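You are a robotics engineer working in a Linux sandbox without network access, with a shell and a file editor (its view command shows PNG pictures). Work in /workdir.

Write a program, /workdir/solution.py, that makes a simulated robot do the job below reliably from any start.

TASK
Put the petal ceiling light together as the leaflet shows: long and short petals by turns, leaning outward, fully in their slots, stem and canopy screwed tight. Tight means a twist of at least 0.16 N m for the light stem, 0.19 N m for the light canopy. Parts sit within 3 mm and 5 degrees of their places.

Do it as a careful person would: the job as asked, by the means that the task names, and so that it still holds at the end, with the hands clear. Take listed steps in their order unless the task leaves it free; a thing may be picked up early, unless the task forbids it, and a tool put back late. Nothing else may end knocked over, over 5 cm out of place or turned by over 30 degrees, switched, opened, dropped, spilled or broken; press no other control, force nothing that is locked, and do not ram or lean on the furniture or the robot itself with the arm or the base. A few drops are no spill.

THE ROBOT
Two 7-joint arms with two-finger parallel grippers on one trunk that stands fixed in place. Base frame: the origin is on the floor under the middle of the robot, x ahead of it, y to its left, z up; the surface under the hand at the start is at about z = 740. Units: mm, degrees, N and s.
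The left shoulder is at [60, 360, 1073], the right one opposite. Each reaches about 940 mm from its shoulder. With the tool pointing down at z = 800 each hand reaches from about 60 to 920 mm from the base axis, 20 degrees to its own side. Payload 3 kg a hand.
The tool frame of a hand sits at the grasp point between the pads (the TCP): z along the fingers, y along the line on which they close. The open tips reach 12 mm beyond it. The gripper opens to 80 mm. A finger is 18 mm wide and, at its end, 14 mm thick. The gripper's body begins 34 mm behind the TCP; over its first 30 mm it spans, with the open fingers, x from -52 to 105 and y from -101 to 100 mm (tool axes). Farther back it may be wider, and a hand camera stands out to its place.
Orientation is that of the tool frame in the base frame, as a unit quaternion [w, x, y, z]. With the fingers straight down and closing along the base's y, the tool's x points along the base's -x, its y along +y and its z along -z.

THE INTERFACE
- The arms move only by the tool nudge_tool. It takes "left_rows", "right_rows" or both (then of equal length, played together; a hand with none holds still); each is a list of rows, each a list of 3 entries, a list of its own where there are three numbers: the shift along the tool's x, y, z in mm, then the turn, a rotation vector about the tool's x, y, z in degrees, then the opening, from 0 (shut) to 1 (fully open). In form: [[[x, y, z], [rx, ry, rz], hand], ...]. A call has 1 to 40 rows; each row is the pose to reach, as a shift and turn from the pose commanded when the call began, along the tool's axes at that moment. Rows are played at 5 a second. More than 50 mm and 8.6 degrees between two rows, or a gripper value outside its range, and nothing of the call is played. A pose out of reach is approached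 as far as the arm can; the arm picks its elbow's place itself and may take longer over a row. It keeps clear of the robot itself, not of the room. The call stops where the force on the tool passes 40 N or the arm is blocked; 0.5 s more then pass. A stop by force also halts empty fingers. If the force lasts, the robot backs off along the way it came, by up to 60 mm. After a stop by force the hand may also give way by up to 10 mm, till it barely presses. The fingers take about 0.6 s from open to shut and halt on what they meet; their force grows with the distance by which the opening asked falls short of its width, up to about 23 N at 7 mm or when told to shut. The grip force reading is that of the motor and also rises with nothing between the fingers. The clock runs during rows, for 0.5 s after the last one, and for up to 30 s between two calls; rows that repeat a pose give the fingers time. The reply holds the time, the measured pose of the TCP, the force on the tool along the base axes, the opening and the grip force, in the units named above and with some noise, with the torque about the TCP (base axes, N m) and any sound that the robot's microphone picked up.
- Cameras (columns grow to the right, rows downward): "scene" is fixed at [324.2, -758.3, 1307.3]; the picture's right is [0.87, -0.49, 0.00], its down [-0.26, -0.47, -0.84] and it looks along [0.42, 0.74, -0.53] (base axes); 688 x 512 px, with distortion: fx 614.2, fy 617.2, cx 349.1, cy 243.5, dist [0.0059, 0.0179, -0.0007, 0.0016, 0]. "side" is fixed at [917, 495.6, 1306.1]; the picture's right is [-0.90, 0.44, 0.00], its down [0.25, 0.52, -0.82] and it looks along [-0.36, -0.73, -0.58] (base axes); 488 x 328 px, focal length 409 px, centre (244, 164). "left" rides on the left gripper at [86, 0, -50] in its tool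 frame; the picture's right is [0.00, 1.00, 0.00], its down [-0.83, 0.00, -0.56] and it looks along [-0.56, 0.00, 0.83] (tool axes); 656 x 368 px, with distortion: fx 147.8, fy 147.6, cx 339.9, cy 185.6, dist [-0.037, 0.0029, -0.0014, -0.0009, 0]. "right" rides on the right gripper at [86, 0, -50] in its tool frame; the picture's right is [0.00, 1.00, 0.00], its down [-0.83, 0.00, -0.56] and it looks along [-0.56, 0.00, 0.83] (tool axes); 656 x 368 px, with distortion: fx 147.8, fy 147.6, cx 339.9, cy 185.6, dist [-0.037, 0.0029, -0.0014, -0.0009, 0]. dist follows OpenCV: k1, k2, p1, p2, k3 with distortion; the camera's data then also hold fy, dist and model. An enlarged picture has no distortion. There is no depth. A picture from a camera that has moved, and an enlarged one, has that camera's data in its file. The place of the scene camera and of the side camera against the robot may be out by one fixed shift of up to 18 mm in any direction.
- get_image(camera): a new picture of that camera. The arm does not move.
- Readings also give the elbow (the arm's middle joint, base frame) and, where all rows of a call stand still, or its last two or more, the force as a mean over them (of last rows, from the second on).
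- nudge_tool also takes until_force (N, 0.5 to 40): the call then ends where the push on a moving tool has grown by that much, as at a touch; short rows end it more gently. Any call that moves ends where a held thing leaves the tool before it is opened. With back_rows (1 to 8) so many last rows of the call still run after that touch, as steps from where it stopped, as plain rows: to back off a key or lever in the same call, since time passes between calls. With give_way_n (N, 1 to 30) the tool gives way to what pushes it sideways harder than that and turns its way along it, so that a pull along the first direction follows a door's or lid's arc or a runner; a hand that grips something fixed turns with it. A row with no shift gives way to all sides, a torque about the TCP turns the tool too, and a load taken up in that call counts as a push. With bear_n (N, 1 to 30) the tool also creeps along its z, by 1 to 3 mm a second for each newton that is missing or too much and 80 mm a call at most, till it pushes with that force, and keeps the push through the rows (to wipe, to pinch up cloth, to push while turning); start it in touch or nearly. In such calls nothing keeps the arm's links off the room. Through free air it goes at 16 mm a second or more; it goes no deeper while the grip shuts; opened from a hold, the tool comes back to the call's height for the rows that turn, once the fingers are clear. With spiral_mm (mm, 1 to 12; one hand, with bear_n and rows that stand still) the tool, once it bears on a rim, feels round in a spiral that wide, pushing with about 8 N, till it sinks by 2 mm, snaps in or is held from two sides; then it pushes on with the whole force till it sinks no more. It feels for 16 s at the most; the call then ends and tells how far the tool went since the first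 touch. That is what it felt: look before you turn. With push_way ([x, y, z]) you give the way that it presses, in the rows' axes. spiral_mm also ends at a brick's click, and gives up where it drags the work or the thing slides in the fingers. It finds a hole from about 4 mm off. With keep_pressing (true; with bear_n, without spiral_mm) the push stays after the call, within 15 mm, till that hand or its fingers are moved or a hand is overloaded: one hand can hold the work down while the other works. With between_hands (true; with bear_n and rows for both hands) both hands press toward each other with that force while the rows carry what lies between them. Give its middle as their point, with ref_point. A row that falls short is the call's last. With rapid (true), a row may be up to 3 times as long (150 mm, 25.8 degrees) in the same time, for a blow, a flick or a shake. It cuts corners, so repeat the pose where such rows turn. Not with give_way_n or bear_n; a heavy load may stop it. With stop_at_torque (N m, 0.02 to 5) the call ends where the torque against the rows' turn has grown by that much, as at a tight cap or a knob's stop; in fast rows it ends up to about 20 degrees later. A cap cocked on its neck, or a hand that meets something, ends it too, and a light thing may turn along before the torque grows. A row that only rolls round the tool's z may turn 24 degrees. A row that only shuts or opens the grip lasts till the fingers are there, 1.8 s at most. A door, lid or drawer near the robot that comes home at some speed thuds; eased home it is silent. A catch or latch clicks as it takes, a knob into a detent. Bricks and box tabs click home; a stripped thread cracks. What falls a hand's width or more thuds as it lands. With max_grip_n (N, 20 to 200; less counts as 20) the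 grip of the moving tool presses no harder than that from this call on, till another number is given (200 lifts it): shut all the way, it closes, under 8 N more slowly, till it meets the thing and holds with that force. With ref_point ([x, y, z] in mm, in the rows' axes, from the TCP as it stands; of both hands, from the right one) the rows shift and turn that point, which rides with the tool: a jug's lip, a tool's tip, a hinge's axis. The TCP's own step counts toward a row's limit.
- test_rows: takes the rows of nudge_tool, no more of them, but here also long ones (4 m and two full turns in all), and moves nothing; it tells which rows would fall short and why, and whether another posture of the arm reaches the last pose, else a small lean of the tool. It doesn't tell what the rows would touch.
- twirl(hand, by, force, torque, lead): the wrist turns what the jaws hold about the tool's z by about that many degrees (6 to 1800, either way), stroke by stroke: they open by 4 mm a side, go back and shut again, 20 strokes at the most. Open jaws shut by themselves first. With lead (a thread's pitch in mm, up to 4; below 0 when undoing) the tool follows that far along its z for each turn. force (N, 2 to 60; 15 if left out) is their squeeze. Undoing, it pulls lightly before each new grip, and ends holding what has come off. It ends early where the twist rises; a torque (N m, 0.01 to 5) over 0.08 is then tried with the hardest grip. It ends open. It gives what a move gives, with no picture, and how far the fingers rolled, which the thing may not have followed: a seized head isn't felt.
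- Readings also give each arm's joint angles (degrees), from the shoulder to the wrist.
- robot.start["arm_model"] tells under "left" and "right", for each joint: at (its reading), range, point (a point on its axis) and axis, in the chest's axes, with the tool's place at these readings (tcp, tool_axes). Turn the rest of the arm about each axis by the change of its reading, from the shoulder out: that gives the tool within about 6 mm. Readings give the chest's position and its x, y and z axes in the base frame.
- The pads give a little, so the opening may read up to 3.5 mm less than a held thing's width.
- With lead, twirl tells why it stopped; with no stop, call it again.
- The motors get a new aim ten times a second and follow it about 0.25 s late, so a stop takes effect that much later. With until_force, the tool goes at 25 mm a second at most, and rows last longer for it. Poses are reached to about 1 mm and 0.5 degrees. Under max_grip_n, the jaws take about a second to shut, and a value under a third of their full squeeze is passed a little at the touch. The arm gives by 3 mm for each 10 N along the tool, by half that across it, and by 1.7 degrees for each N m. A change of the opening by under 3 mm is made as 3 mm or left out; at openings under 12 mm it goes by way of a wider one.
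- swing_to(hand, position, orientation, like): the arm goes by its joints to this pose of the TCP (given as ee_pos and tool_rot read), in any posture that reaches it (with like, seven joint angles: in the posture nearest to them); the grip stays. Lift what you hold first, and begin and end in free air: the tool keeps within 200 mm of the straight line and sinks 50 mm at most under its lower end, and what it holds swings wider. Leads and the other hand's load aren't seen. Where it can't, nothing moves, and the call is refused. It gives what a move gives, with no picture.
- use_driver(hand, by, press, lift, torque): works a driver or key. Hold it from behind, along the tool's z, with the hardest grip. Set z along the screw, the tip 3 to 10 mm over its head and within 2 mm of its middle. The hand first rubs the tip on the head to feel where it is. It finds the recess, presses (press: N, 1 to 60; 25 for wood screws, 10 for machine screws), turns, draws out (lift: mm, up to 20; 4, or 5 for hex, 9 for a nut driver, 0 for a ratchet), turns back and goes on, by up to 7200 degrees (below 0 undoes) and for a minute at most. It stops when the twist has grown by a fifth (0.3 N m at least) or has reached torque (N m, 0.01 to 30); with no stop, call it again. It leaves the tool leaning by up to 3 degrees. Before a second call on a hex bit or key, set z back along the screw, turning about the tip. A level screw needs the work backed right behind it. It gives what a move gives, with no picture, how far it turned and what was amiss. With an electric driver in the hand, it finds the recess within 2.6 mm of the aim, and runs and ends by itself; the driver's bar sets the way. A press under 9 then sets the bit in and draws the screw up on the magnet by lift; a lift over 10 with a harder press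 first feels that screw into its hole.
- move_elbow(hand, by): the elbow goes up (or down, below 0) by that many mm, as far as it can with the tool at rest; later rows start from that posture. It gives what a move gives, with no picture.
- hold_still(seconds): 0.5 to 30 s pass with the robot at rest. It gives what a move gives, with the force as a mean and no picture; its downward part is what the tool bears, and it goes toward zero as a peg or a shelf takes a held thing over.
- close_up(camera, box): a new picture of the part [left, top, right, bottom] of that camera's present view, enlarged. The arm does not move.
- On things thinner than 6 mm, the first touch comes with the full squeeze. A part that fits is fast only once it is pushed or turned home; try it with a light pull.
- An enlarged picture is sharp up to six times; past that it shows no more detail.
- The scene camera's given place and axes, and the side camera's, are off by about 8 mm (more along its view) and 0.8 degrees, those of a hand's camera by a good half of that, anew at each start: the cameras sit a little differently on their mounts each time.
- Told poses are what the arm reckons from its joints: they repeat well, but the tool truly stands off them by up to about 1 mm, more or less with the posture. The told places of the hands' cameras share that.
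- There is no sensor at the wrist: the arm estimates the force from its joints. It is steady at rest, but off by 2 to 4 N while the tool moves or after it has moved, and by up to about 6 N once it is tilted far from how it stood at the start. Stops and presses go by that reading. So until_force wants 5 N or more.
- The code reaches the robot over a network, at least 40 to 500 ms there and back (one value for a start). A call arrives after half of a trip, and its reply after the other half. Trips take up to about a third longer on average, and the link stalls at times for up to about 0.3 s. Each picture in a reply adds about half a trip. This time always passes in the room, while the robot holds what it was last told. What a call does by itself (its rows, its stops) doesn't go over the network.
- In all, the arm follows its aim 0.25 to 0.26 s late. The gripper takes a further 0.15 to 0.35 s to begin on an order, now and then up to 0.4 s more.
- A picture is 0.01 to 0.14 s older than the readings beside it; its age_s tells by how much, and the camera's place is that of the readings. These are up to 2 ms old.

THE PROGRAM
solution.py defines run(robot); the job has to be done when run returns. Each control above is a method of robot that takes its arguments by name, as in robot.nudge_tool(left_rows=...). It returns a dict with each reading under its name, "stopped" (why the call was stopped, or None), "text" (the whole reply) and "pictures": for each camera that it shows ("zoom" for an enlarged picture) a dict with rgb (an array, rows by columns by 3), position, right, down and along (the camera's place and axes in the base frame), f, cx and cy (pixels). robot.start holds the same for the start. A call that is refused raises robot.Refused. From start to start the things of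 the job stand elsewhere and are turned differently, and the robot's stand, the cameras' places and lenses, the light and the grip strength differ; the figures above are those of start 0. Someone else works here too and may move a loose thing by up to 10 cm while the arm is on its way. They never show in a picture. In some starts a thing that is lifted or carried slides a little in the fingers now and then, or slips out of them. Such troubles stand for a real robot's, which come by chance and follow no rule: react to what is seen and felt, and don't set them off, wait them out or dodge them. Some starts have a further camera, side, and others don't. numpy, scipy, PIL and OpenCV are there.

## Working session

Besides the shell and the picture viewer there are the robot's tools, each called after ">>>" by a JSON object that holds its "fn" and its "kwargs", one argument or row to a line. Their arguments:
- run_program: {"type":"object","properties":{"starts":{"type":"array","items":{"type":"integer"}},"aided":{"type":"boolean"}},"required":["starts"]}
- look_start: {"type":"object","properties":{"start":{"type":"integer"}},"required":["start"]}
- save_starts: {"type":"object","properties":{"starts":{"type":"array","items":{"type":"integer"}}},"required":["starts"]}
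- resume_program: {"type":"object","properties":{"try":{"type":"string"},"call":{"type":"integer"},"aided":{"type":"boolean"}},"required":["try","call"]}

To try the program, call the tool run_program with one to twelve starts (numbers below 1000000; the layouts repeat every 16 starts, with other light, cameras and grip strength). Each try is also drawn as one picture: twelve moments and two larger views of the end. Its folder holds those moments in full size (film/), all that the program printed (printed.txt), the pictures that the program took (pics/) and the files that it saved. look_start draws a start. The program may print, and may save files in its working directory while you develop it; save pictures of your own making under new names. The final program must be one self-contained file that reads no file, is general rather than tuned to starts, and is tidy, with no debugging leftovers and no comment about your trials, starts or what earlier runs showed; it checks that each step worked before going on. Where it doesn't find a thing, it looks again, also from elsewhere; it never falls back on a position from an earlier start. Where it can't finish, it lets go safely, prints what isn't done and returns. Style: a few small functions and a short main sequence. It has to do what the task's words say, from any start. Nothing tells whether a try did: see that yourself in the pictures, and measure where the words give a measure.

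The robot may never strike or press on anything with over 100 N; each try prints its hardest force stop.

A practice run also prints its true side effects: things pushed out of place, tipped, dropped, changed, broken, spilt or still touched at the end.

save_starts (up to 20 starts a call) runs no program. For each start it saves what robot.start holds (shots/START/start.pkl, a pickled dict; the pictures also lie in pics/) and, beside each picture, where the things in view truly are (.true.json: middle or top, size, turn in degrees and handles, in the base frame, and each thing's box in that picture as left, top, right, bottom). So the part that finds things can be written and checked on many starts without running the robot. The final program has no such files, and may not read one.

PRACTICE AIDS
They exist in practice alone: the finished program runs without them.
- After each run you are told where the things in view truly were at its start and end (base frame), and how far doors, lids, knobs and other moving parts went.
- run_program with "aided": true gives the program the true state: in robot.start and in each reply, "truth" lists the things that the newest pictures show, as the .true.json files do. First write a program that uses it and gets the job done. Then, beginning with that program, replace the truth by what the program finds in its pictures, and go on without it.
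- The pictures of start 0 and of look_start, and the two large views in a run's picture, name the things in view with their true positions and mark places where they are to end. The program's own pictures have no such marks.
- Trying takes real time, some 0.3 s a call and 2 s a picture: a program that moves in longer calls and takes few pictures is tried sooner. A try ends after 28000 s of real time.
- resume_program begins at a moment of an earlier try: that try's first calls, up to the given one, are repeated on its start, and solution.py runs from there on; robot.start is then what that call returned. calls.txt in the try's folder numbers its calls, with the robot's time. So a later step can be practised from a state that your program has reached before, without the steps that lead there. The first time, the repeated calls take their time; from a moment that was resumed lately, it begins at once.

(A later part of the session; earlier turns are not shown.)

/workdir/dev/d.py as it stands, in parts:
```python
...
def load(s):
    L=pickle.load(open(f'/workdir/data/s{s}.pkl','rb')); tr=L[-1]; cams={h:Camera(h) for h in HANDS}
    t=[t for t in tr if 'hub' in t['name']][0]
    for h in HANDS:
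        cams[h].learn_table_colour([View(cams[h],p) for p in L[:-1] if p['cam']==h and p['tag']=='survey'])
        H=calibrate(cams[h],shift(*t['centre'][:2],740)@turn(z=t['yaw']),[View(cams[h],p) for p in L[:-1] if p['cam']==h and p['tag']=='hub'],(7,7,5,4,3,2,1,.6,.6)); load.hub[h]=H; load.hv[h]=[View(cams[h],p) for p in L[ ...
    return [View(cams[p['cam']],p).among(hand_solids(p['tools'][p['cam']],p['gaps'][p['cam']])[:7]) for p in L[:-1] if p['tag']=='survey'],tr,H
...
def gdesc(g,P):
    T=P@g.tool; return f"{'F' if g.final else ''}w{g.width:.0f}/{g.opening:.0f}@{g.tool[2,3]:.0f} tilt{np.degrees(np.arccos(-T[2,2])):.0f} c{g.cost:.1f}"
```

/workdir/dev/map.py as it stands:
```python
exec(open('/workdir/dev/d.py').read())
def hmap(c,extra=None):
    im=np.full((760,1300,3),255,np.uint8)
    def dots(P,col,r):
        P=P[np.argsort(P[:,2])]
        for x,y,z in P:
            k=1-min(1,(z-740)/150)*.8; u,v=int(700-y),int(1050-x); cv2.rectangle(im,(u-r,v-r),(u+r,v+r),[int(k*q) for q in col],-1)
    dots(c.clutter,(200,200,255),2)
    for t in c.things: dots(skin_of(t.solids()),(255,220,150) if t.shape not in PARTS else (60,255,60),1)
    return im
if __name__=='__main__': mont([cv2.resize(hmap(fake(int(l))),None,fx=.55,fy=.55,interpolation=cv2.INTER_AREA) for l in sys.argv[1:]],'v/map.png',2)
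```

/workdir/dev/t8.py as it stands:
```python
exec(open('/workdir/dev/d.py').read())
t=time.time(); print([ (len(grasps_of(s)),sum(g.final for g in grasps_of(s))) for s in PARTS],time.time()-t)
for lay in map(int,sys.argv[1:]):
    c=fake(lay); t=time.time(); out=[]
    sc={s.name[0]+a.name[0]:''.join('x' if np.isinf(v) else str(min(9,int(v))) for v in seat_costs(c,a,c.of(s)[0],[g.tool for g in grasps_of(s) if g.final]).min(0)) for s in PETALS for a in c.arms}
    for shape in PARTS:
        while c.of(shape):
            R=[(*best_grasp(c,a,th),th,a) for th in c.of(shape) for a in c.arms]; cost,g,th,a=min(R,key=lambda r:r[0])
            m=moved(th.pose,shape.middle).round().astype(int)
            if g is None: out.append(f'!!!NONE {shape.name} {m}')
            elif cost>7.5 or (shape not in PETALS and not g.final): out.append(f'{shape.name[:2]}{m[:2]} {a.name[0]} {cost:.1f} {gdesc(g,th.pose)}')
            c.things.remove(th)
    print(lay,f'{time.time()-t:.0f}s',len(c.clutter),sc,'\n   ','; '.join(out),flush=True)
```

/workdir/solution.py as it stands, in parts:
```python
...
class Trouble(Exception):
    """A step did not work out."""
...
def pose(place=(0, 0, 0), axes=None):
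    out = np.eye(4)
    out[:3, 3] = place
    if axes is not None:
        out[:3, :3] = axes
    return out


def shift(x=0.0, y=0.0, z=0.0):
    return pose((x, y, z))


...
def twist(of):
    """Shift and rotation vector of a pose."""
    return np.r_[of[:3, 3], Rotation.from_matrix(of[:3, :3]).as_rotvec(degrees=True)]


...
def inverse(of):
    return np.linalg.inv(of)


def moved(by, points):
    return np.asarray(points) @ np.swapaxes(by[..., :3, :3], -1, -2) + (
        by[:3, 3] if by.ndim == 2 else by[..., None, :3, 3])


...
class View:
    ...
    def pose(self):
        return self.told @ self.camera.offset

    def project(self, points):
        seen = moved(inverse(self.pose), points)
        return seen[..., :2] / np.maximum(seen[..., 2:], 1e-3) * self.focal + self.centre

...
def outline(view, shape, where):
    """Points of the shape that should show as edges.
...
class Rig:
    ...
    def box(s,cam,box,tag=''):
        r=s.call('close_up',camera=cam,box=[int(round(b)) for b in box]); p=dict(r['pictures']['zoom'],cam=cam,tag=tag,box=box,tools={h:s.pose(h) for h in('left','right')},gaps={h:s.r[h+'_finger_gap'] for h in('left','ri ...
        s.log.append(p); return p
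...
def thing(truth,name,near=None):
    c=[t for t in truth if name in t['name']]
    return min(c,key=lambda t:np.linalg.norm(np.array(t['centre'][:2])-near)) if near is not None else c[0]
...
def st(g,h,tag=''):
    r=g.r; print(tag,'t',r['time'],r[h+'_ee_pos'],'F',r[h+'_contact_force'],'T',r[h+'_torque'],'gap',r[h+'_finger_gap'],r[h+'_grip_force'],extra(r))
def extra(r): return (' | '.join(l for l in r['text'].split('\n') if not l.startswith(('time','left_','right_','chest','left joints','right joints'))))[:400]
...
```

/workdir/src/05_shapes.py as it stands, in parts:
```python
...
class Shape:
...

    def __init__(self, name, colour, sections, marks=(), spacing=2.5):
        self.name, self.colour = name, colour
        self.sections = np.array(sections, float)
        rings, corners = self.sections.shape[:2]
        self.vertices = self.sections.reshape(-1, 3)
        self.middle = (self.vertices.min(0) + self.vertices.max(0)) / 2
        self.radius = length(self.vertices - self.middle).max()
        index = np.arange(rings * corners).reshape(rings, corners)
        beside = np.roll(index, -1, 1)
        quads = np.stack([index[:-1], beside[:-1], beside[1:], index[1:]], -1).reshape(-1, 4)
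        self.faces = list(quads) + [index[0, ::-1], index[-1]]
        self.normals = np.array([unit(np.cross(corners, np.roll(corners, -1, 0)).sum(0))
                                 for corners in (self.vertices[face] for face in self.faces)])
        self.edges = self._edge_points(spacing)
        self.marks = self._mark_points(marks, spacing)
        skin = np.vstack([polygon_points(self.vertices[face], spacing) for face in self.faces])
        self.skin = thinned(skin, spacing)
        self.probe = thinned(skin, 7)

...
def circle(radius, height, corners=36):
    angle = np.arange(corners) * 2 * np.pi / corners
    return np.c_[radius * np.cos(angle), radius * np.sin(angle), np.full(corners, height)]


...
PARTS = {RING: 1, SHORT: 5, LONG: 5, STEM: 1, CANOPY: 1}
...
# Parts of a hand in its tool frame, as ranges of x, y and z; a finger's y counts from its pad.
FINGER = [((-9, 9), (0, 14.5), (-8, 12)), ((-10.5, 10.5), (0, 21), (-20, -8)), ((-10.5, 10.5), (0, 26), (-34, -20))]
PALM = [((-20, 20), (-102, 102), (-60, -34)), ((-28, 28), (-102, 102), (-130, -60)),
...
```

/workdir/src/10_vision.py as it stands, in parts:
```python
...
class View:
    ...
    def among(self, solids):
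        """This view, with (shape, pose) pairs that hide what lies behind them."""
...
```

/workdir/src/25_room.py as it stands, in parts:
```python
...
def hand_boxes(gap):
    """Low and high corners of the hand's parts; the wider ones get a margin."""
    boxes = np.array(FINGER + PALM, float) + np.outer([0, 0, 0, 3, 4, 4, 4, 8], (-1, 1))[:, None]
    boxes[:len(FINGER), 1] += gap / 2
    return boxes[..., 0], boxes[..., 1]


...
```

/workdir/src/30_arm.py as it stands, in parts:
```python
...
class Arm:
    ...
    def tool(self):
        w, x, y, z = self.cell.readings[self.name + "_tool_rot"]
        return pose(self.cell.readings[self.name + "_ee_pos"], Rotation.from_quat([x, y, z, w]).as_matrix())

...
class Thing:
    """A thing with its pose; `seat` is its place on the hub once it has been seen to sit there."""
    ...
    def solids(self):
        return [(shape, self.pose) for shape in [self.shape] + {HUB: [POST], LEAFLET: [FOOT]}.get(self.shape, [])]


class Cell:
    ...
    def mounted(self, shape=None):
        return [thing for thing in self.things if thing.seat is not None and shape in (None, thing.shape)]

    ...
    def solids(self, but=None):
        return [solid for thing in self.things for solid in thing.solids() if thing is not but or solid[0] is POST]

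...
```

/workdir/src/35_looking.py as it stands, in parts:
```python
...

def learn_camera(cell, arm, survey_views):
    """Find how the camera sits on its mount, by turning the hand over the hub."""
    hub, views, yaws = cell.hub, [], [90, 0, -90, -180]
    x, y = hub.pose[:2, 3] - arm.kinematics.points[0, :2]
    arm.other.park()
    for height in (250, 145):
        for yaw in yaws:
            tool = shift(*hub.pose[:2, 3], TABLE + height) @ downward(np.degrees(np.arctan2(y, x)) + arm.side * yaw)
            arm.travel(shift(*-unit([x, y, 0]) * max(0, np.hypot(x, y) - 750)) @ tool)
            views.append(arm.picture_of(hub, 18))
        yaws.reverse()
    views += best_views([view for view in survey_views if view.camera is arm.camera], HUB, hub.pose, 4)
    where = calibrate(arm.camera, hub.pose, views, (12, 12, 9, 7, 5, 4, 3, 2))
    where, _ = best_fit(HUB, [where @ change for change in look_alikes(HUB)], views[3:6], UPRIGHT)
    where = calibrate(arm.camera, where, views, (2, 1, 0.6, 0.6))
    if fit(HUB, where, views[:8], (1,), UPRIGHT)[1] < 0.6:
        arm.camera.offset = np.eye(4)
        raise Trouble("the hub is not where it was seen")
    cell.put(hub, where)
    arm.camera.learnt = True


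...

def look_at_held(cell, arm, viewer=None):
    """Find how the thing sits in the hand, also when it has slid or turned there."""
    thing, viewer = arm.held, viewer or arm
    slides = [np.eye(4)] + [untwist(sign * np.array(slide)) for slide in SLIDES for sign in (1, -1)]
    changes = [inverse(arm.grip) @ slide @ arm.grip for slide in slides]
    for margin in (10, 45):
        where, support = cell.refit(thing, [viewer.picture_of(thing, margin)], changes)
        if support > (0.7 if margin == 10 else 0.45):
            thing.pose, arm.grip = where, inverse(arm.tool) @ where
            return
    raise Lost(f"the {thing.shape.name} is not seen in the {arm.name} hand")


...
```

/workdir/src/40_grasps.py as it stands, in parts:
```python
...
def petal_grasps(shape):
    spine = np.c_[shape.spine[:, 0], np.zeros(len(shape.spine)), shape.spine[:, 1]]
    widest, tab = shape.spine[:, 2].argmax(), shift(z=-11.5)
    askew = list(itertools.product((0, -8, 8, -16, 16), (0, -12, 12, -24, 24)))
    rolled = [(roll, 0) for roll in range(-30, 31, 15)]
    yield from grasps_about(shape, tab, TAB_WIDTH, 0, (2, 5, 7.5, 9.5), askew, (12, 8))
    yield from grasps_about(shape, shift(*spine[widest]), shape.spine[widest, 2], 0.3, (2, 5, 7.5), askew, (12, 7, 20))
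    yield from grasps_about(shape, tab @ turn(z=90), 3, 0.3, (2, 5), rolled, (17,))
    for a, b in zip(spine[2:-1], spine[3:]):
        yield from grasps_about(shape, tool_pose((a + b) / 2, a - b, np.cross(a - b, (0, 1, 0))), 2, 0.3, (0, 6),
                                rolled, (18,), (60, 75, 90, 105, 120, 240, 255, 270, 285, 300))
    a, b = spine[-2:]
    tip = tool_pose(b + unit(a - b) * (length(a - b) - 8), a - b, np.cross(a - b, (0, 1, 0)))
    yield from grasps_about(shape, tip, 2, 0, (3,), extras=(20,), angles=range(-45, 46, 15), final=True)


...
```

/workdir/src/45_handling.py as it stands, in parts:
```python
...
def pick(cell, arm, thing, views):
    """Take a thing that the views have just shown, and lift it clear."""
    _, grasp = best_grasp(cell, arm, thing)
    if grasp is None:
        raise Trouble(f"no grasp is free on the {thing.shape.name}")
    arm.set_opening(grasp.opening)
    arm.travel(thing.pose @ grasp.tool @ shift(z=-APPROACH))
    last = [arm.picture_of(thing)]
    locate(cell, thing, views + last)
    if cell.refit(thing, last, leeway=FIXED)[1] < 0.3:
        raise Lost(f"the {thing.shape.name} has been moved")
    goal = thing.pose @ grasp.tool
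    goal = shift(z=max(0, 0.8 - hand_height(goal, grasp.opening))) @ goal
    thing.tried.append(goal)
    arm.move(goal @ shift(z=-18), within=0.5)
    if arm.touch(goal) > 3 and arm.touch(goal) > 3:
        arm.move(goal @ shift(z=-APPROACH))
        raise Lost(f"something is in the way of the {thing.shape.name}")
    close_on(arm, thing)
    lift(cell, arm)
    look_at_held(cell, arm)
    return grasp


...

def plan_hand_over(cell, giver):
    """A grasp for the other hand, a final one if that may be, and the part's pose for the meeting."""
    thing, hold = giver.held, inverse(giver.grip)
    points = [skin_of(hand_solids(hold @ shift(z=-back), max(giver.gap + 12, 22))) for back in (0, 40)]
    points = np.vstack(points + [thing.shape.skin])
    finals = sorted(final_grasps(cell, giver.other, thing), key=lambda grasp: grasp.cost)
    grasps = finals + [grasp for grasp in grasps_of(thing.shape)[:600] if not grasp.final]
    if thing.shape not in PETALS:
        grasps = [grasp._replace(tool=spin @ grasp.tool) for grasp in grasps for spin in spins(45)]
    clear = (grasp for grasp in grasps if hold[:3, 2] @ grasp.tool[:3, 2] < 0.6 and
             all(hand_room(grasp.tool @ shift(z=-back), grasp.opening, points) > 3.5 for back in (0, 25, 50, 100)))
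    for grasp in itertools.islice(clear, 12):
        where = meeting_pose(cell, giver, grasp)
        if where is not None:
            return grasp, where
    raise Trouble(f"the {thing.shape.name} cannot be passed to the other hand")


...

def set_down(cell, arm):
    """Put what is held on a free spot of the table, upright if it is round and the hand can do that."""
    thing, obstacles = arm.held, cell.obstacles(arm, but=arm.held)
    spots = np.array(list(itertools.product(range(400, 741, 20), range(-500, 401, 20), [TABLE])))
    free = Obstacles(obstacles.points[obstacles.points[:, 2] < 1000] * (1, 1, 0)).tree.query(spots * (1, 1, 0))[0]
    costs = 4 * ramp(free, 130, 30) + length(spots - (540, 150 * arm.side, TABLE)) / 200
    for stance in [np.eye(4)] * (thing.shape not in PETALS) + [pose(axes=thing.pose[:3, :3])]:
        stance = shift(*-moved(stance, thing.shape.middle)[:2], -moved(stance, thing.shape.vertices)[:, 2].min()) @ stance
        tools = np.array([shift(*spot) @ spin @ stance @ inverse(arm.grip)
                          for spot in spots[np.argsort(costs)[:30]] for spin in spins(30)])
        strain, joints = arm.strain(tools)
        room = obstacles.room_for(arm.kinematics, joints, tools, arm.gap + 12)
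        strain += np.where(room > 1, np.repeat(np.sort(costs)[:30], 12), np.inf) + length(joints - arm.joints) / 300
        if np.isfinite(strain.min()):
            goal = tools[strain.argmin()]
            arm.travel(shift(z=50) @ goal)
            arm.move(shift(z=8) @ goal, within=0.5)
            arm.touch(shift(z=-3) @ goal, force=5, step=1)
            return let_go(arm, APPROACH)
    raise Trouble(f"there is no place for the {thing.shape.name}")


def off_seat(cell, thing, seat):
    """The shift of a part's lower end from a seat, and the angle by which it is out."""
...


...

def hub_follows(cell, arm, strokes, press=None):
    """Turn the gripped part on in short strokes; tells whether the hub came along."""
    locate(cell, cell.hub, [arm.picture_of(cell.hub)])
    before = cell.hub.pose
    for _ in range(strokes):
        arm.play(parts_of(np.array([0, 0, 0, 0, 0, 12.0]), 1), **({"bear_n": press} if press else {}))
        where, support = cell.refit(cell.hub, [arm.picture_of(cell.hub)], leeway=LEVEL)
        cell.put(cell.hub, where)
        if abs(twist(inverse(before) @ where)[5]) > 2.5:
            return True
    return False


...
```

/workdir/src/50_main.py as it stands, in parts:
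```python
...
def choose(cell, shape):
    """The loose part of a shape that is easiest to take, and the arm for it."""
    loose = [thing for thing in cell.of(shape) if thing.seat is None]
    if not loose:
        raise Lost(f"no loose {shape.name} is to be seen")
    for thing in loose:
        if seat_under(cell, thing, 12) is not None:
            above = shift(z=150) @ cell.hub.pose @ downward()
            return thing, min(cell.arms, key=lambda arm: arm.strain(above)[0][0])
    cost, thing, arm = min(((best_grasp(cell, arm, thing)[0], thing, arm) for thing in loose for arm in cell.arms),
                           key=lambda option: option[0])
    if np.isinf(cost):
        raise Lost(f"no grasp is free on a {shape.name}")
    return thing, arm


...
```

View /workdir/v/f.png

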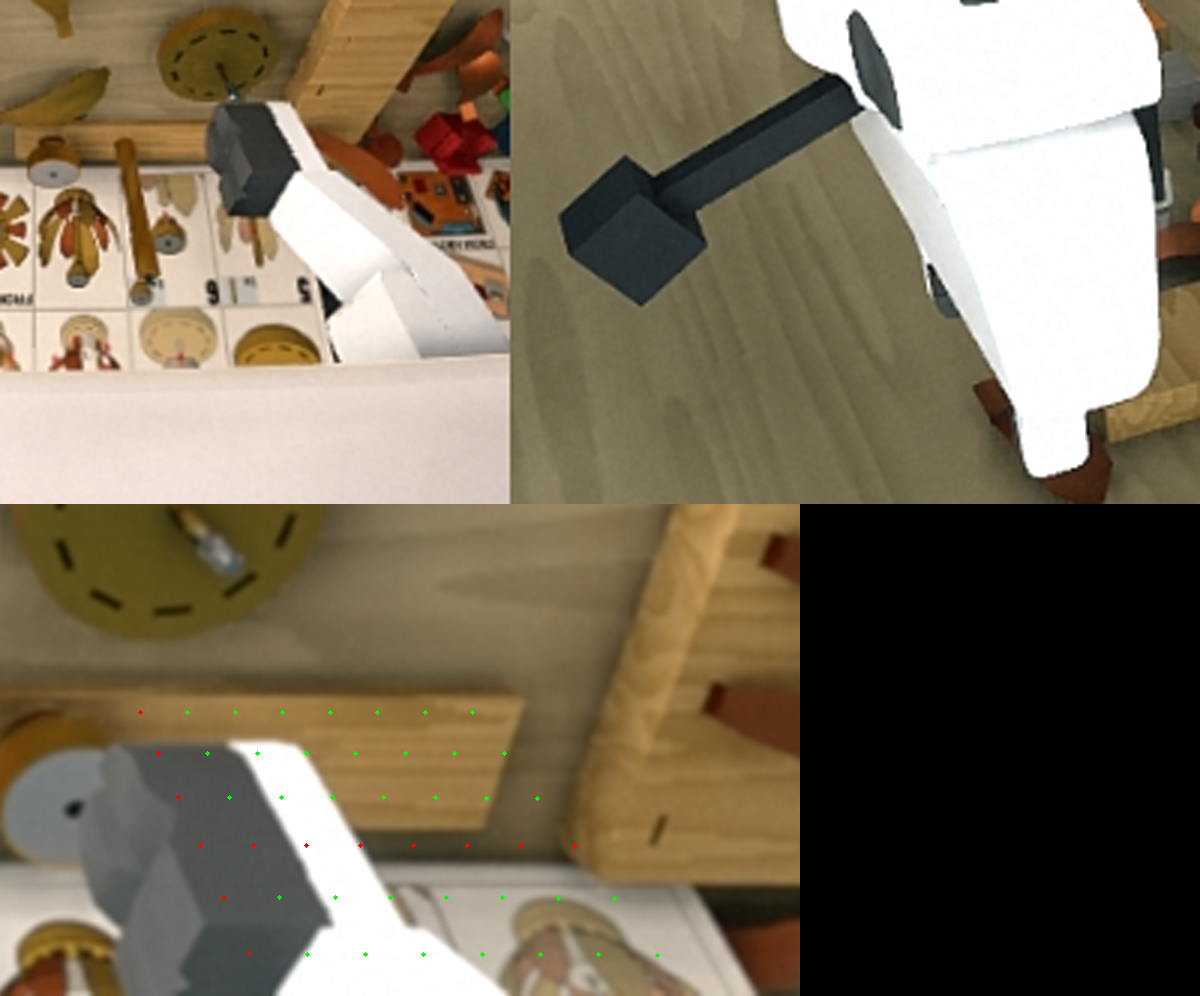

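```bash
cd /workdir && python3 - <<'EOF'
p='src/05_shapes.py'; s=open(p).read()
i=s.index('FINGER = ['); j=s.index('\n',i)
s=s[:i]+'''FINGER = [((-9, 9), (0, 15), (4, 12)), ((-9.5, 9.5), (0, 18), (-4, 4)), ((-10, 10), (0, 21), (-13, -4)),
          ((-10.5, 10.5), (0, 26), (-34, -13))]'''+s[j:]
open(p,'w').write(s)
p='src/25_room.py'; s=open(p).read()
s=s.replace("[0, 0, 0, 3, 4, 4, 4, 8]","[0, 0, 0, 0, 3, 4, 4, 4, 8]")
open(p,'w').write(s)
p='src/40_grasps.py'; s=open(p).read()
s=s.replace('''    askew = list(itertools.product((0, -8, 8, -16, 16), (0, -12, 12, -24, 24)))
''','''    askew = list(itertools.product((0, -10, 10, -20, 20, -28, 28), (0, -12, 12, -24, 24)))
''').replace("shape.spine[widest, 2], 0.3, (2, 5, 7.5), askew, (12, 7, 20))","shape.spine[widest, 2], 0.3, (2, 5, 7.5), askew[:15], (12, 7, 20))")
open(p,'w').write(s)
EOF
cat > dev/wrap.py <<'EOF'


# ======== DEV WRAPPER
import time as _t, pickle as _p, traceback as _tb, os as _os
np.set_printoptions(precision=1,suppress=True,linewidth=200)
_log=open('log.txt','w',buffering=1); _S={'n':0,'cell':None,'pic':0,'truth':{}, 'tr':[]}
_os.makedirs('o',exist_ok=True); _os.makedirs('st',exist_ok=True)
def L(*a): print(f'[{_S["n"]} {_S["cell"].readings["time"]:.0f}s]',*a,file=_log)
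def _wrap(owner,name,after=None,before=None):
    f=getattr(owner,name) if owner else globals()[name]
    def g(*a,**k):
        st=before(*a,**k) if before else None
        r=f(*a,**k)
        if after: after(r,st,*a,**k)
        return r
    if owner: setattr(owner,name,g)
    else: globals()[name]=g
def _nm(t): return f'{t.shape.name}{moved(t.pose,t.shape.middle).round().astype(int)}'
def _terr(t):
    T=_S['cell'].readings.get('truth')
    if not T: return ''
    c=moved(t.pose,t.shape.middle); w=t.shape.name.split()[0]; T=[np.array(x['centre'])-c for x in T if w in x['name']]
    return f' truth{min(T,key=length)}' if T else ' truth?'
def _call(r,st,cell,control,**k):
    _S['n']+=1
    if r.get('stopped') and control!='close_up': L('  stop',control,[x for x in k if x.endswith('rows')],r['stopped'][:110])
    ex=[l for l in r['text'].split('\n') if l.startswith(('sound','fingers rolled','strokes')) or 'heard' in l or 'microphone' in l]
    if ex: L('  note',control,*ex)
_wrap(Cell,'call',_call)
def _ci(r,st,cell,robot):
    _S['cell']=cell
    if _os.path.exists('/workdir/dev/resume.txt') and robot.start['time']>0:
        d=_p.load(open(open('/workdir/dev/resume.txt').read().strip(),'rb')); N={s.name:s for s,*_ in SOUGHT}; _S['n']=d['n']; _S['skip']=1
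        for n,P,seat in d['things']: t=Thing(N[n],P); t.seat=seat; cell.things.append(t)
        cell.clutter=d['clutter']; cell.surveys=1
        for a,(o,c) in zip(cell.arms,d['cams']): a.camera.offset,a.camera.table_colour,a.camera.learnt=o,c,True; a.opening=min(80,a.gap)
_wrap(Cell,'__init__',_ci)
def _dump(cell,*a):
    _p.dump(dict(n=_S['n'],things=[(t.shape.name,t.pose,t.seat) for t in cell.things],clutter=cell.clutter.astype(np.float32),cams=[(a.camera.offset,a.camera.table_colour) for a in cell.arms]),open(f'st/{_S["n"]}.pkl','wb'))
_ts=take_stock
def take_stock(cell):
    if _S.pop('skip',0): return
    t=_t.process_time(); _ts(cell); L('stock',f'cpu{_t.process_time()-t:.0f}',*[f'{s.name}:{len(cell.of(s))}' for s,*_ in SOUGHT],'clutter',len(cell.clutter)); L('   ',*[_nm(t) for t in cell.things if t.shape in PARTS and t.seat is None])
def _tinit(self,*a):
    Exception.__init__(self,*a); L('TROUBLE',type(self).__name__,*a,'@',' '.join(f.name for f in _tb.extract_stack()[-9:-1] if f.name not in('g','run','_run','<module>'))); _S['tr'].append(f'{_S["n"]}:{a[0][:60]}')
Trouble.__init__=_tinit
def _overlay(r,st,cell,thing,views,*a,**k):
    where,sup=r; _S['sup']=sup
    if len(views)>3 or not views: return
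    ims=[]
    for v in views:
        im=v.rgb[...,::-1].copy(); v=v.among(cell.solids(but=thing))
        for u in v.project(outline(v,thing.shape,where)[0]): cv2.circle(im,tuple((u*16).astype(int)),10,(255,255,0),-1,cv2.LINE_AA,4)
        ims.append(cv2.resize(im,(int(im.shape[1]*400/im.shape[0]),400)))
    im=np.hstack(ims); cv2.putText(im,f'{_S["n"]} {sup:.2f}',(4,18),0,.6,(0,255,255),2); cv2.imwrite(f'o/{_S["n"]:04d}_{thing.shape.name[:2]}.jpg',im)
_wrap(Cell,'refit',_overlay)
def _d(t,P): return twist(inverse(P@shift(*t.shape.middle))@t.pose@shift(*t.shape.middle))
_wrap(None,'locate',lambda r,P,c,t,v:L('  locate',_nm(t),_d(t,P),f's{_S["sup"]:.2f}'+_terr(t)),lambda c,t,v:t.pose)
_wrap(None,'look_at_held',lambda r,P,c,a,viewer=None:L('  held',a.name,'by',(viewer or a).name,_d(a.held,P),f's{_S["sup"]:.2f} gap{a.gap}'+_terr(a.held)),lambda c,a,viewer=None:a.held.pose)
_wrap(None,'learn_camera',lambda r,s,c,a,v:L('camera',a.name,twist(a.camera.offset).round(2).tolist(),twist(c.hub.pose),_terr(c.hub)))
_wrap(None,'install',lambda r,s,c,sh:L('done',[(s.name[:2],len(c.mounted(s))) for s in PARTS],f'cpu{_t.process_time():.0f}'),lambda c,sh:(_dump(c),L('INSTALL',sh.name)))
_wrap(None,'choose',lambda r,s,c,sh:L(' chose',_nm(r[0]),r[1].name))
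def _g(g,P): T=P@g.tool; return f"{'F' if g.final else ''}w{g.width:.0f}/{g.opening:.0f}@{g.tool[2,3]:.0f} tilt{np.degrees(np.arccos(-T[2,2])):.0f} c{g.cost:.1f}"
_wrap(None,'best_grasp',lambda r,s,c,a,t:r[1] and _tb.extract_stack()[-3].name=='pick' and L(' grasp',_g(r[1],t.pose),f'{r[0]:.1f}'))
_wrap(None,'plan_hand_over',lambda r,s,c,a:L(' meet',_g(r[0],r[1]),r[1][:3,3],'giver',(r[1]@inverse(a.grip))[:3,2],'taker',(r[1]@r[0].tool)[:3,2]))
_wrap(None,'close_on',lambda r,s,a,t:L('  closed',a.name,a.gap,a.cell.readings[a.name+'_contact_force']))
_wrap(Arm,'touch',lambda r,s,a,goal,**k:L('  touch left',twist(inverse(goal)@a.tool)[:3],a.cell.readings[a.name+'_contact_force']))
_wrap(None,'line_up',lambda r,s,c,a,seat:L('  lined',*off_seat(c,a.held,seat)))
_wrap(None,'insert',lambda r,s,c,a:L(' inserted',*off_seat(c,a.held,r),twist(r)[5].round()))
_wrap(None,'set_down',None,lambda c,a:L(' set_down',_nm(a.held)))
_wrap(None,'hub_follows',lambda r,s,c,a,*k:L('  hub_follows',k,r,twist(inverse(s)@c.hub.pose),a.tool[:3,3],a.cell.readings[a.name+'_torque']),lambda c,a,*k:c.hub.pose)
_wrap(None,'seat_under',lambda r,s,c,t,u:r is not None and L('  seat',u,*off_seat(c,t,r)))
if _os.path.exists('/workdir/dev/extra.py'): exec(open('/workdir/dev/extra.py').read())
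_run=run
def run(robot):
    try: _run(robot)
    except Exception: L(_tb.format_exc()); print(_tb.format_exc()[-600:])
    c=_S['cell']; print(f'calls {_S["n"]} t{c.readings["time"]:.0f} cpu{_t.process_time():.0f}',[len(c.mounted(s)) for s in PARTS],_S['tr'][:8])
EOF
cat > mk.sh <<'EOF'
#!/bin/sh
cd /workdir; cat src/*.py > solution.py; [ "$1" = final ] || cat dev/wrap.py >> solution.py; python3 -m py_compile solution.py && wc -l solution.py
EOF
chmod +x mk.sh; ./mk.sh
```

```text
1670 solution.py
```

>>> {"fn": "run_program", "kwargs": {
  "starts": [2],
  "aided": true
}}

```text
start 2: the program ran to its end; ended at 1256 s after 735 calls; force stops 0; side effects: light petal11 is still touched; picture: runs/014_start2/film.png
truly, at the start (base frame, mm): ceiling light hub middle [590.0, -123.0, 772.0], turned 21.0 degrees; long brass petal middle [460.0, -277.0, 756.0], turned 115.0 degrees; long brass petal middle [599.0, -461.0, 748.0], turned -135.0 degrees; long brass petal middle [706.0, -303.0, 746.0], turned -172.0 degrees; long brass petal middle [775.0, -396.0, 813.0], turned -85.0 degrees; long brass petal middle [837.0, -390.0, 813.0], turned -85.0 degrees; short copper petal middle [779.0, 24.0, 797.0], turned 85.0 degrees; short copper petal middle [690.0, -103.0, 746.0], turned -67.0 degrees; short copper petal middle [656.0, 35.0, 797.0], turned 85.0 degrees; short copper petal middle [594.0, 40.0, 797.0], turned 85.0 degrees; short copper petal middle [478.0, 72.0, 746.0], turned -106.0 degrees; opal light ring middle [833.0, -111.0, 763.0], turned 92.0 degrees; light stem middle [836.0, -191.0, 817.0], turned 92.0 degrees; light canopy middle [840.0, -258.0, 766.0], turned -156.0 degrees; miniature lamp middle [685.0, 175.0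, 757.0], turned -94.0 degrees; copper petal block middle [656.0, 37.0, 751.0], turned 85.0 degrees
truly, at the end (base frame, mm): ceiling light hub middle [590.0, -123.0, 772.0], turned 21.0 degrees; long brass petal middle [460.0, -277.0, 756.0], turned 115.0 degrees; long brass petal middle [599.0, -461.0, 748.0], turned -135.0 degrees; long brass petal middle [706.0, -303.0, 746.0], turned -172.0 degrees; long brass petal middle [775.0, -396.0, 813.0], turned -85.0 degrees; long brass petal middle [837.0, -390.0, 813.0], turned -85.0 degrees; short copper petal middle [652.0, -99.0, 801.0], turned 21.0 degrees; short copper petal middle [296.0, -573.0, 1060.0], turned 161.0 degrees; short copper petal middle [526.0, -106.0, 801.0], turned 165.0 degrees; short copper petal middle [586.0, -57.0, 801.0], turned 93.0 degrees; short copper petal middle [555.0, -178.0, 801.0], turned -123.0 degrees; opal light ring middle [591.0, -123.0, 781.0], turned -88.0 degrees; light stem middle [836.0, -191.0, 817.0], turned 92.0 degrees; light canopy middle [840.0, -258.0, 766.0], turned -156.0 degrees
Not done: short petal, long petal, stem, canopy - the right arm has no clear way
calls 735 t1256 cpu359 [1, 4, 0, 0, 0] ['262:the short petal is not seen in the left hand', '470:the short petal does not go in', '482:the short petal is not where it was', '733:the right arm has no clear way', '733:the right arm has no clear way', '733:the right arm has no clear way', '733:the right arm has no clear way', '733:the right arm has no clear way']
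```

```bash
cd /workdir && wc -l src/*.py; cut -c1-170 runs/014_start2/log.txt | sed -n 1,125p
```

```text
   95 src/00_head.py
  150 src/05_shapes.py
  258 src/10_vision.py
  177 src/15_search.py
   48 src/20_kinematics.py
   64 src/25_room.py
  196 src/30_arm.py
  145 src/35_looking.py
  118 src/40_grasps.py
  235 src/45_handling.py
  106 src/50_main.py
 1592 total
[56 99s] camera left [3.19, 4.35, -0.7, 0.13, 0.57, 0.54] [ 590.5 -122.6  740.     0.     0.   -15. ]  truth[-0.5 -0.4 15. ]
[76 146s] camera right [0.56, -1.22, 4.52, 0.24, -0.22, -0.07] [ 589.7 -122.   740.     0.     0.   -15.1]  truth[ 0.3 -1.  15. ]
[76 146s] stock cpu62 hub:1 rack:2 board:1 leaflet:2 ring:1 stem:1 canopy:1 short petal:5 long petal:5 clutter 56368
[76 146s]     ring[ 833 -111  763] stem[ 836 -191  817] canopy[ 840 -257  765] short petal[ 690 -101  745] short petal[478  73 746] short petal[779  24 796] short petal[5
[76 146s] INSTALL ring
[76 146s]  chose ring[ 833 -111  763] right
[80 183s]   locate ring[ 832 -110  763] [-0.5  0.2 -0.1  0.  -0.   0.8] s0.86 truth[ 0.9 -0.5 -0.2]
[80 183s]  grasp Fw48/62@23 tilt20 c0.8 1.8
[84 197s]   locate ring[ 832 -110  763] [ 0.2  0.1 -0.2 -0.2 -0.1 -0.6] s0.86 truth[ 0.7 -0.6 -0.1]
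[88 203s]   touch left [0.6 0.  0.8] [0.5, 3.3, 2.3]
[89 205s]   closed right 44.9 [0.4, 3.4, 2.3]
[92 211s]   held right by right [-0.1  1.3  0.1  0.   0.1 10.9] s0.81 gap44.9 truth[ 0.8 -1.2  0.1]
[95 220s]   locate hub[ 590 -122  757] [-0.1 -0.1 -0.   0.   0.   0. ] s0.91 truth[ 0.4 -1.  15. ]
[96 220s]   held right by right [ 1.1 -2.6 -0.5  0.1 -0.   9. ] s0.86 gap44.7 truth[ 0.3 -1.1  0.5]
[100 224s]   locate hub[ 590 -122  757] [ 0.1 -0.1 -0.  -0.  -0.   0. ] s0.91 truth[ 0.4 -0.8 15. ]
[101 224s]   held right by right [-0.  -0.2  0.2 -0.1  0.  -1.5] s0.86 gap44.7 truth[ 0.2 -0.8 -0.2]
[101 224s]   lined [-0.2  0.1 43.2] 0.15722948658318572
[105 234s]   stop nudge_tool ['right_rows'] stopped in row 29 (right hand): the force on the tool changed by as much as was asked; the commanded pose now 
[105 234s]   touch left [ 0.1  0.2 -2. ] [-0.3, 0.0, -0.2]
[105 234s]  inserted [-0.6  0.2 -0.1] 0.1414035701843983 -150.0
[112 247s]   locate ring[ 590 -122  781] [ 0.  -0.2 -0.   0.2  0.   1.1] s0.84 truth[ 0.8 -0.9  0.1]
[113 247s]   locate hub[ 590 -122  757] [-0.1  0.3 -0.  -0.  -0.  -0. ] s0.88 truth[ 0.4 -1.1 15. ]
[113 247s]   seat 1.5 [ 0.7 -0.  -0.1] 0.07365948907744542
[113 247s] done [('ri', 1), ('sh', 0), ('lo', 0), ('st', 0), ('ca', 0)] cpu91
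[113 247s] INSTALL short petal
[113 247s]  chose short petal[594  39 796] left
[120 281s]   locate short petal[595  39 797] [-0.2 -0.5  0.5  0.6 -0.2  0.3] s0.74 truth[-0.5  0.8  0.3]
[120 281s]  grasp Fw2/22@79 tilt6 c0.1 0.1
[124 290s]   locate short petal[594  39 796] [-0.1  0.2 -0.2 -0.4  0.  -0.4] s0.76 truth[-0.3  0.9  0.5]
[128 297s]   touch left [-0.3 -0.1 -0.1] [0.1, -0.5, 0.8]
[129 298s]   closed left 2.4 [0.0, -0.5, 0.8]
[132 304s]   held left by left [-0.7 -0.3  1.   0.2  0.1 -0.3] s0.76 gap2.4 truth[-0.4  0.3  0.1]
[134 306s]   locate hub[ 590 -123  757] [ 1.  -0.5 -0.   0.   0.   0.1] s0.84 truth[-0.5 -0.4 15. ]
[135 306s]   held left by left [-0.1 -0.4 -1.  -0.  -0.  -0.2] s0.73 gap2.4 truth[-1.2  1.3  0.5]
[139 310s]   locate hub[ 591 -123  757] [ 0.4  0.1  0.   0.  -0.  -0. ] s0.83 truth[-0.8 -0.4 15. ]
[140 310s]   held left by left [ 0.3 -0.3 -0.  -0.9 -0.5  0.2] s0.75 gap2.4 truth[-1.2  0.5  0.3]
[140 310s]   lined [-0.3 -0.3 20.6] 0.7222385609072589
[144 316s]   stop nudge_tool ['left_rows'] stopped in row 6 (left hand): the force on the tool changed by as much as was asked; the commanded pose now li
[144 316s]   touch left [  0.5  -0.4 -16.2] [0.8, 0.3, 1.9]
[145 317s]   stop nudge_tool ['left_rows'] stopped in row 3 (left hand): the force on the tool changed by as much as was asked; the commanded pose now li
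[145 317s]   touch left [  0.3  -0.  -16.2] [1.3, 0.2, 1.4]
[147 318s]   locate hub[ 590 -123  757] [-0.3 -0.4  0.   0.  -0.  -0. ] s0.83 truth[-0.5 -0.1 15. ]
[148 318s]   held left by left [-0.2  0.7  0.4  0.1 -0.   0.3] s0.72 gap2.4 truth[-0.5  1.   0.5]
[152 322s]   locate hub[ 591 -123  757] [ 0.1  0.3 -0.   0.  -0.   0. ] s0.83 truth[-0.6 -0.4 15. ]
[153 322s]   held left by left [ 0.5  1.1  2.4  0.5 -0.3  0.3] s0.70 gap2.4 truth[ 0.4 -0.4 -2.1]
[155 324s]   locate hub[ 590 -123  757] [-0.2 -0.2 -0.   0.   0.   0. ] s0.84 truth[-0.3 -0.2 15. ]
[156 324s]   held left by left [-0.2 -0.2 -1.2 -0.3  0.2  0.2] s0.70 gap2.4 truth[-0.   0.5 -0.9]
[160 328s]   locate hub[ 590 -123  757] [-0.1  0.2 -0.   0.   0.  -0. ] s0.84 truth[-0.3 -0.4 15.1]
[161 328s]   held left by left [-0.4 -1.3 -2.  -0.1  0.2 -0.6] s0.72 gap2.4 truth[-1.2  0.6  1.5]
[164 331s]   lined [ 0.6  0.1 19.2] 0.2875633027982809
[168 337s]   touch left [-0.4 -0.6 -0.7] [0.7, 2.5, 1.0]
[168 337s]  inserted [-0.2 -0.7 -1.4] 0.2652880086666074 108.0
[174 346s]   locate short petal[586 -58 801] [ 1.7  1.   0.4 -0.2  2.3 -0.2] s0.76 truth[-0.4  0.8 -0.2]
[175 346s]   locate hub[ 590 -123  757] [ 0.1 -0.3  0.  -0.  -0.  -0.1] s0.85 truth[-0.4 -0.2 15.1]
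[175 346s]   seat 1.5 [-0.4  0.4 -0. ] 2.1544855527023032
[175 346s] done [('ri', 1), ('sh', 1), ('lo', 0), ('st', 0), ('ca', 0)] cpu112
[175 346s] INSTALL short petal
[175 346s]  chose short petal[656  34 797] left
[179 361s]   locate short petal[656  34 797] [-0.3 -0.2  0.3  0.8  0.3  0.4] s0.71 truth[ 0.3  0.9 -0.8]
[179 361s]  grasp Fw2/22@79 tilt7 c0.1 0.2
[182 365s]   locate short petal[656  34 797] [ 0.1 -0.1 -0.1 -0.  -0.   0.1] s0.75 truth[ 0.2  0.9 -0.7]
[186 371s]   touch left [0.3 0.4 0.1] [1.1, 0.9, 1.2]
[187 373s]   closed left 2.4 [2.7, 2.8, -0.1]
[190 378s]   held left by left [-0.9  0.1  1.  -0.4 -0.   0.1] s0.94 gap2.4 truth[-0.5  0.8 -1.3]
[192 383s]   locate hub[ 590 -123  757] [ 0.  0.  0. -0. -0.  0.] s0.85 truth[-0.4 -0.2 15. ]
[193 383s]   held left by left [-0.1  1.3 -0.7 -0.4  0.3 -0. ] s0.85 gap2.4 truth[-0.5  1.   0.7]
[197 387s]   locate hub[ 590 -123  757] [-0.3  0.1  0.   0.  -0.  -0. ] s0.85 truth[-0.2 -0.3 15. ]
[198 387s]   held left by left [ 0.2 -0.7  0.4  0.1 -0.2 -0.1] s0.85 gap2.4 truth[-1.1  0.4 -0.6]
[198 387s]   lined [-0.  -0.4 21.5] 0.5043701466506204
[202 394s]   stop nudge_tool ['left_rows'] stopped in row 14 (left hand): the force on the tool changed by as much as was asked; the commanded pose now l
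[202 394s]   touch left [-0.1 -0.1 -2.2] [0.5, -1.6, 1.7]
[202 394s]  inserted [0.1 0.2 0.3] 0.16457143119215029 180.0
[208 402s]   locate short petal[ 527 -106  801] [ 1.2  0.2 -0.9 -0.1  2.  -0.1] s0.74 truth[-1.3  0.2 -0.4]
[209 402s]   locate hub[ 591 -123  757] [ 0.4 -0.1  0.   0.  -0.  -0. ] s0.79 truth[-0.5 -0.2 15. ]
[209 402s]   seat 1.5 [-0.2  0.4  0.2] 2.126999797878107
[209 402s] done [('ri', 1), ('sh', 2), ('lo', 0), ('st', 0), ('ca', 0)] cpu125
[209 402s] INSTALL short petal
[209 402s]  chose short petal[779  24 796] left
[213 416s]   locate short petal[780  23 796] [-0.2 -0.9 -0.4 -0.  -0.2  0.7] s0.72 truth[-0.7  0.6 -0.1]
[213 416s]  grasp Fw2/22@79 tilt17 c0.4 0.8
[216 421s]   locate short petal[780  23 796] [-0.1 -0.1  0.1  0.1  0.  -0. ] s0.71 truth[-0.8  0.7 -0.1]
[218 426s]   touch left [-0.  -0.1 -0.1] [-0.7, -0.1, 0.6]
[219 428s]   closed left 2.6 [0.0, 1.6, 1.1]
[222 433s]   held left by left [-0.6  0.1  1.3  0.  -0.2 -0.2] s0.81 gap2.6 truth[-0.3  0.4 -0.5]
[224 437s]   locate hub[ 590 -123  757] [-0.3  0.2 -0.   0.   0.   0.2] s0.83 truth[-0.3 -0.4 15. ]
[225 437s]   held left by left [ 0.1  0.3  0.3  0.1  0.  -0.5] s0.89 gap2.6 truth[ 0.3  0.2 -0.4]
[229 441s]   locate hub[ 591 -123  757] [ 0.3 -0.2 -0.   0.   0.  -0.1] s0.79 truth[-0.5 -0.2 15. ]
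[230 441s]   held left by left [ 0.3 -1.1 -0.9 -0.3 -0.2  0.2] s0.84 gap2.6 truth[0.5 1.2 0.7]
[233 444s]   locate hub[ 590 -123  757] [-0.  -0.1  0.  -0.   0.  -0. ] s0.81 truth[-0.5 -0.1 15. ]
[234 444s]   held left by left [-0.1 -0.4 -0.6  0.4  0.3 -0.4] s0.86 gap2.6 truth[0.1 1.7 0.7]
[234 444s]   lined [-0.3 -0.1 18.3] 0.6327097878384103
[238 450s]   touch left [ 0.2 -0.2 -1. ] [0.2, -1.5, 1.6]
[238 450s]  inserted [ 0.1 -0.3 -1.3] 0.4308028727997246 36.0
[244 458s]   locate short petal[651 -99 802] [1.3 0.8 0.7 0.1 2.3 0. ] s0.81 truth[ 0.4 -0.3 -0.6]
[245 458s]   locate hub[ 590 -123  757] [-0.1  0.3  0.   0.  -0.  -0. ] s0.93 truth[-0.5 -0.5 15. ]
[245 458s]   seat 1.5 [-0.8  0.4  0.4] 2.1816040579659535
[245 458s] done [('ri', 1), ('sh', 3), ('lo', 0), ('st', 0), ('ca', 0)] cpu137
[245 458s] INSTALL short petal
[245 458s]  chose short petal[478  73 746] left
[250 472s]   locate short petal[479  73 746] [ 0.  -0.3  0.5  0.3 -0.3  0.5] s0.84 truth[-0.6 -0.5  0.3]
[250 472s]  grasp w13/25@-15 tilt0 c4.5 5.0
[253 477s]   locate short petal[479  73 746] [-0.   0.   0.  -0.  -0.1 -0. ] s0.81 truth[-0.6 -0.5  0.3]
[257 484s]   touch left [-0.2 -0.5 -0. ] [-0.4, 0.3, -0.2]
[258 485s]   closed left 12.1 [0.6, 0.4, 0.2]
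[262 490s] TROUBLE Lost the short petal is not seen in the left hand @ install bring pick look_at_held
[262 490s]  set_down short petal[478  72 814]
[267 500s]   stop nudge_tool ['left_rows'] stopped in row 11 (left hand): the force on the tool changed by as much as was asked; the commanded pose now l
[267 500s]   touch left [ 0.1 -0.3 -2.7] [0.6, 0.1, 0.1]
[309 568s] stock cpu9 hub:1 rack:2 board:1 leaflet:2 ring:1 stem:1 canopy:1 short petal:5 long petal:5 clutter 60127
[309 568s]     stem[ 836 -190  817] canopy[ 840 -257  766] short petal[ 690 -101  745] short petal[480 221 746] long petal[ 706 -302  745] long petal[ 460 -276  757] long
[309 568s] INSTALL short petal
[309 568s]  chose short petal[480 221 746] right
[317 602s]   locate short petal[480 221 746] [-0.4  0.8  0.5 -0.3 -0.  -0.2] s0.99 truth[ 0.4 -1.3  0.4]
[317 602s]  grasp w39/51@47 tilt0 c4.3 4.5
[322 615s]   locate short petal[480 221 746] [ 0.   0.1  0.   0.1 -0.   0. ] s0.99 truth[ 0.5 -1.3  0.4]
[326 621s]   touch left [-0.  -0.3 -0.9] [1.4, 0.3, 1.0]
[327 623s]   closed right 38.3 [1.3, 0.4, 1.0]
[330 628s]   held right by right [-0.2  0.8  0.1 -0.8 -1.3  0.2] s0.84 gap38.3 truth[ 1.  -1.2  1.1]
[330 628s]  meet Fw2/22@79 tilt64 c0.2 [516.1  72.5 900. ] giver [-0.2  0.9 -0.4] taker [-0.4 -0.8 -0.4]
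[333 637s]   held right by right [-1.7 -1.2  0.8 -0.2 -0.8 -0.2] s0.75 gap38.3 truth[ 1.  -2.4  1.4]
[337 647s]   held right by left [  0.2  -1.4 -10.6  -2.    3.2  -1.9] s0.83 gap38.3 truth[6.2 6.2 4.8]
[339 650s]   held right by left [-1.  -1.7  2.1  1.  -0.2  0. ] s0.87 gap38.3 truth[6.2 3.7 3.8]
[343 656s]   touch left [ 0.2  0.1 -0.2] [0.7, -0.8, 1.3]
[345 658s]   closed left 3.1 [0.4, -0.7, 2.9]
[350 670s]   held left by left [ 1.8  2.5  4.   0.4 -2.5 -1.2] s0.86 gap2.9 truth[2.3 0.9 2.2]
```

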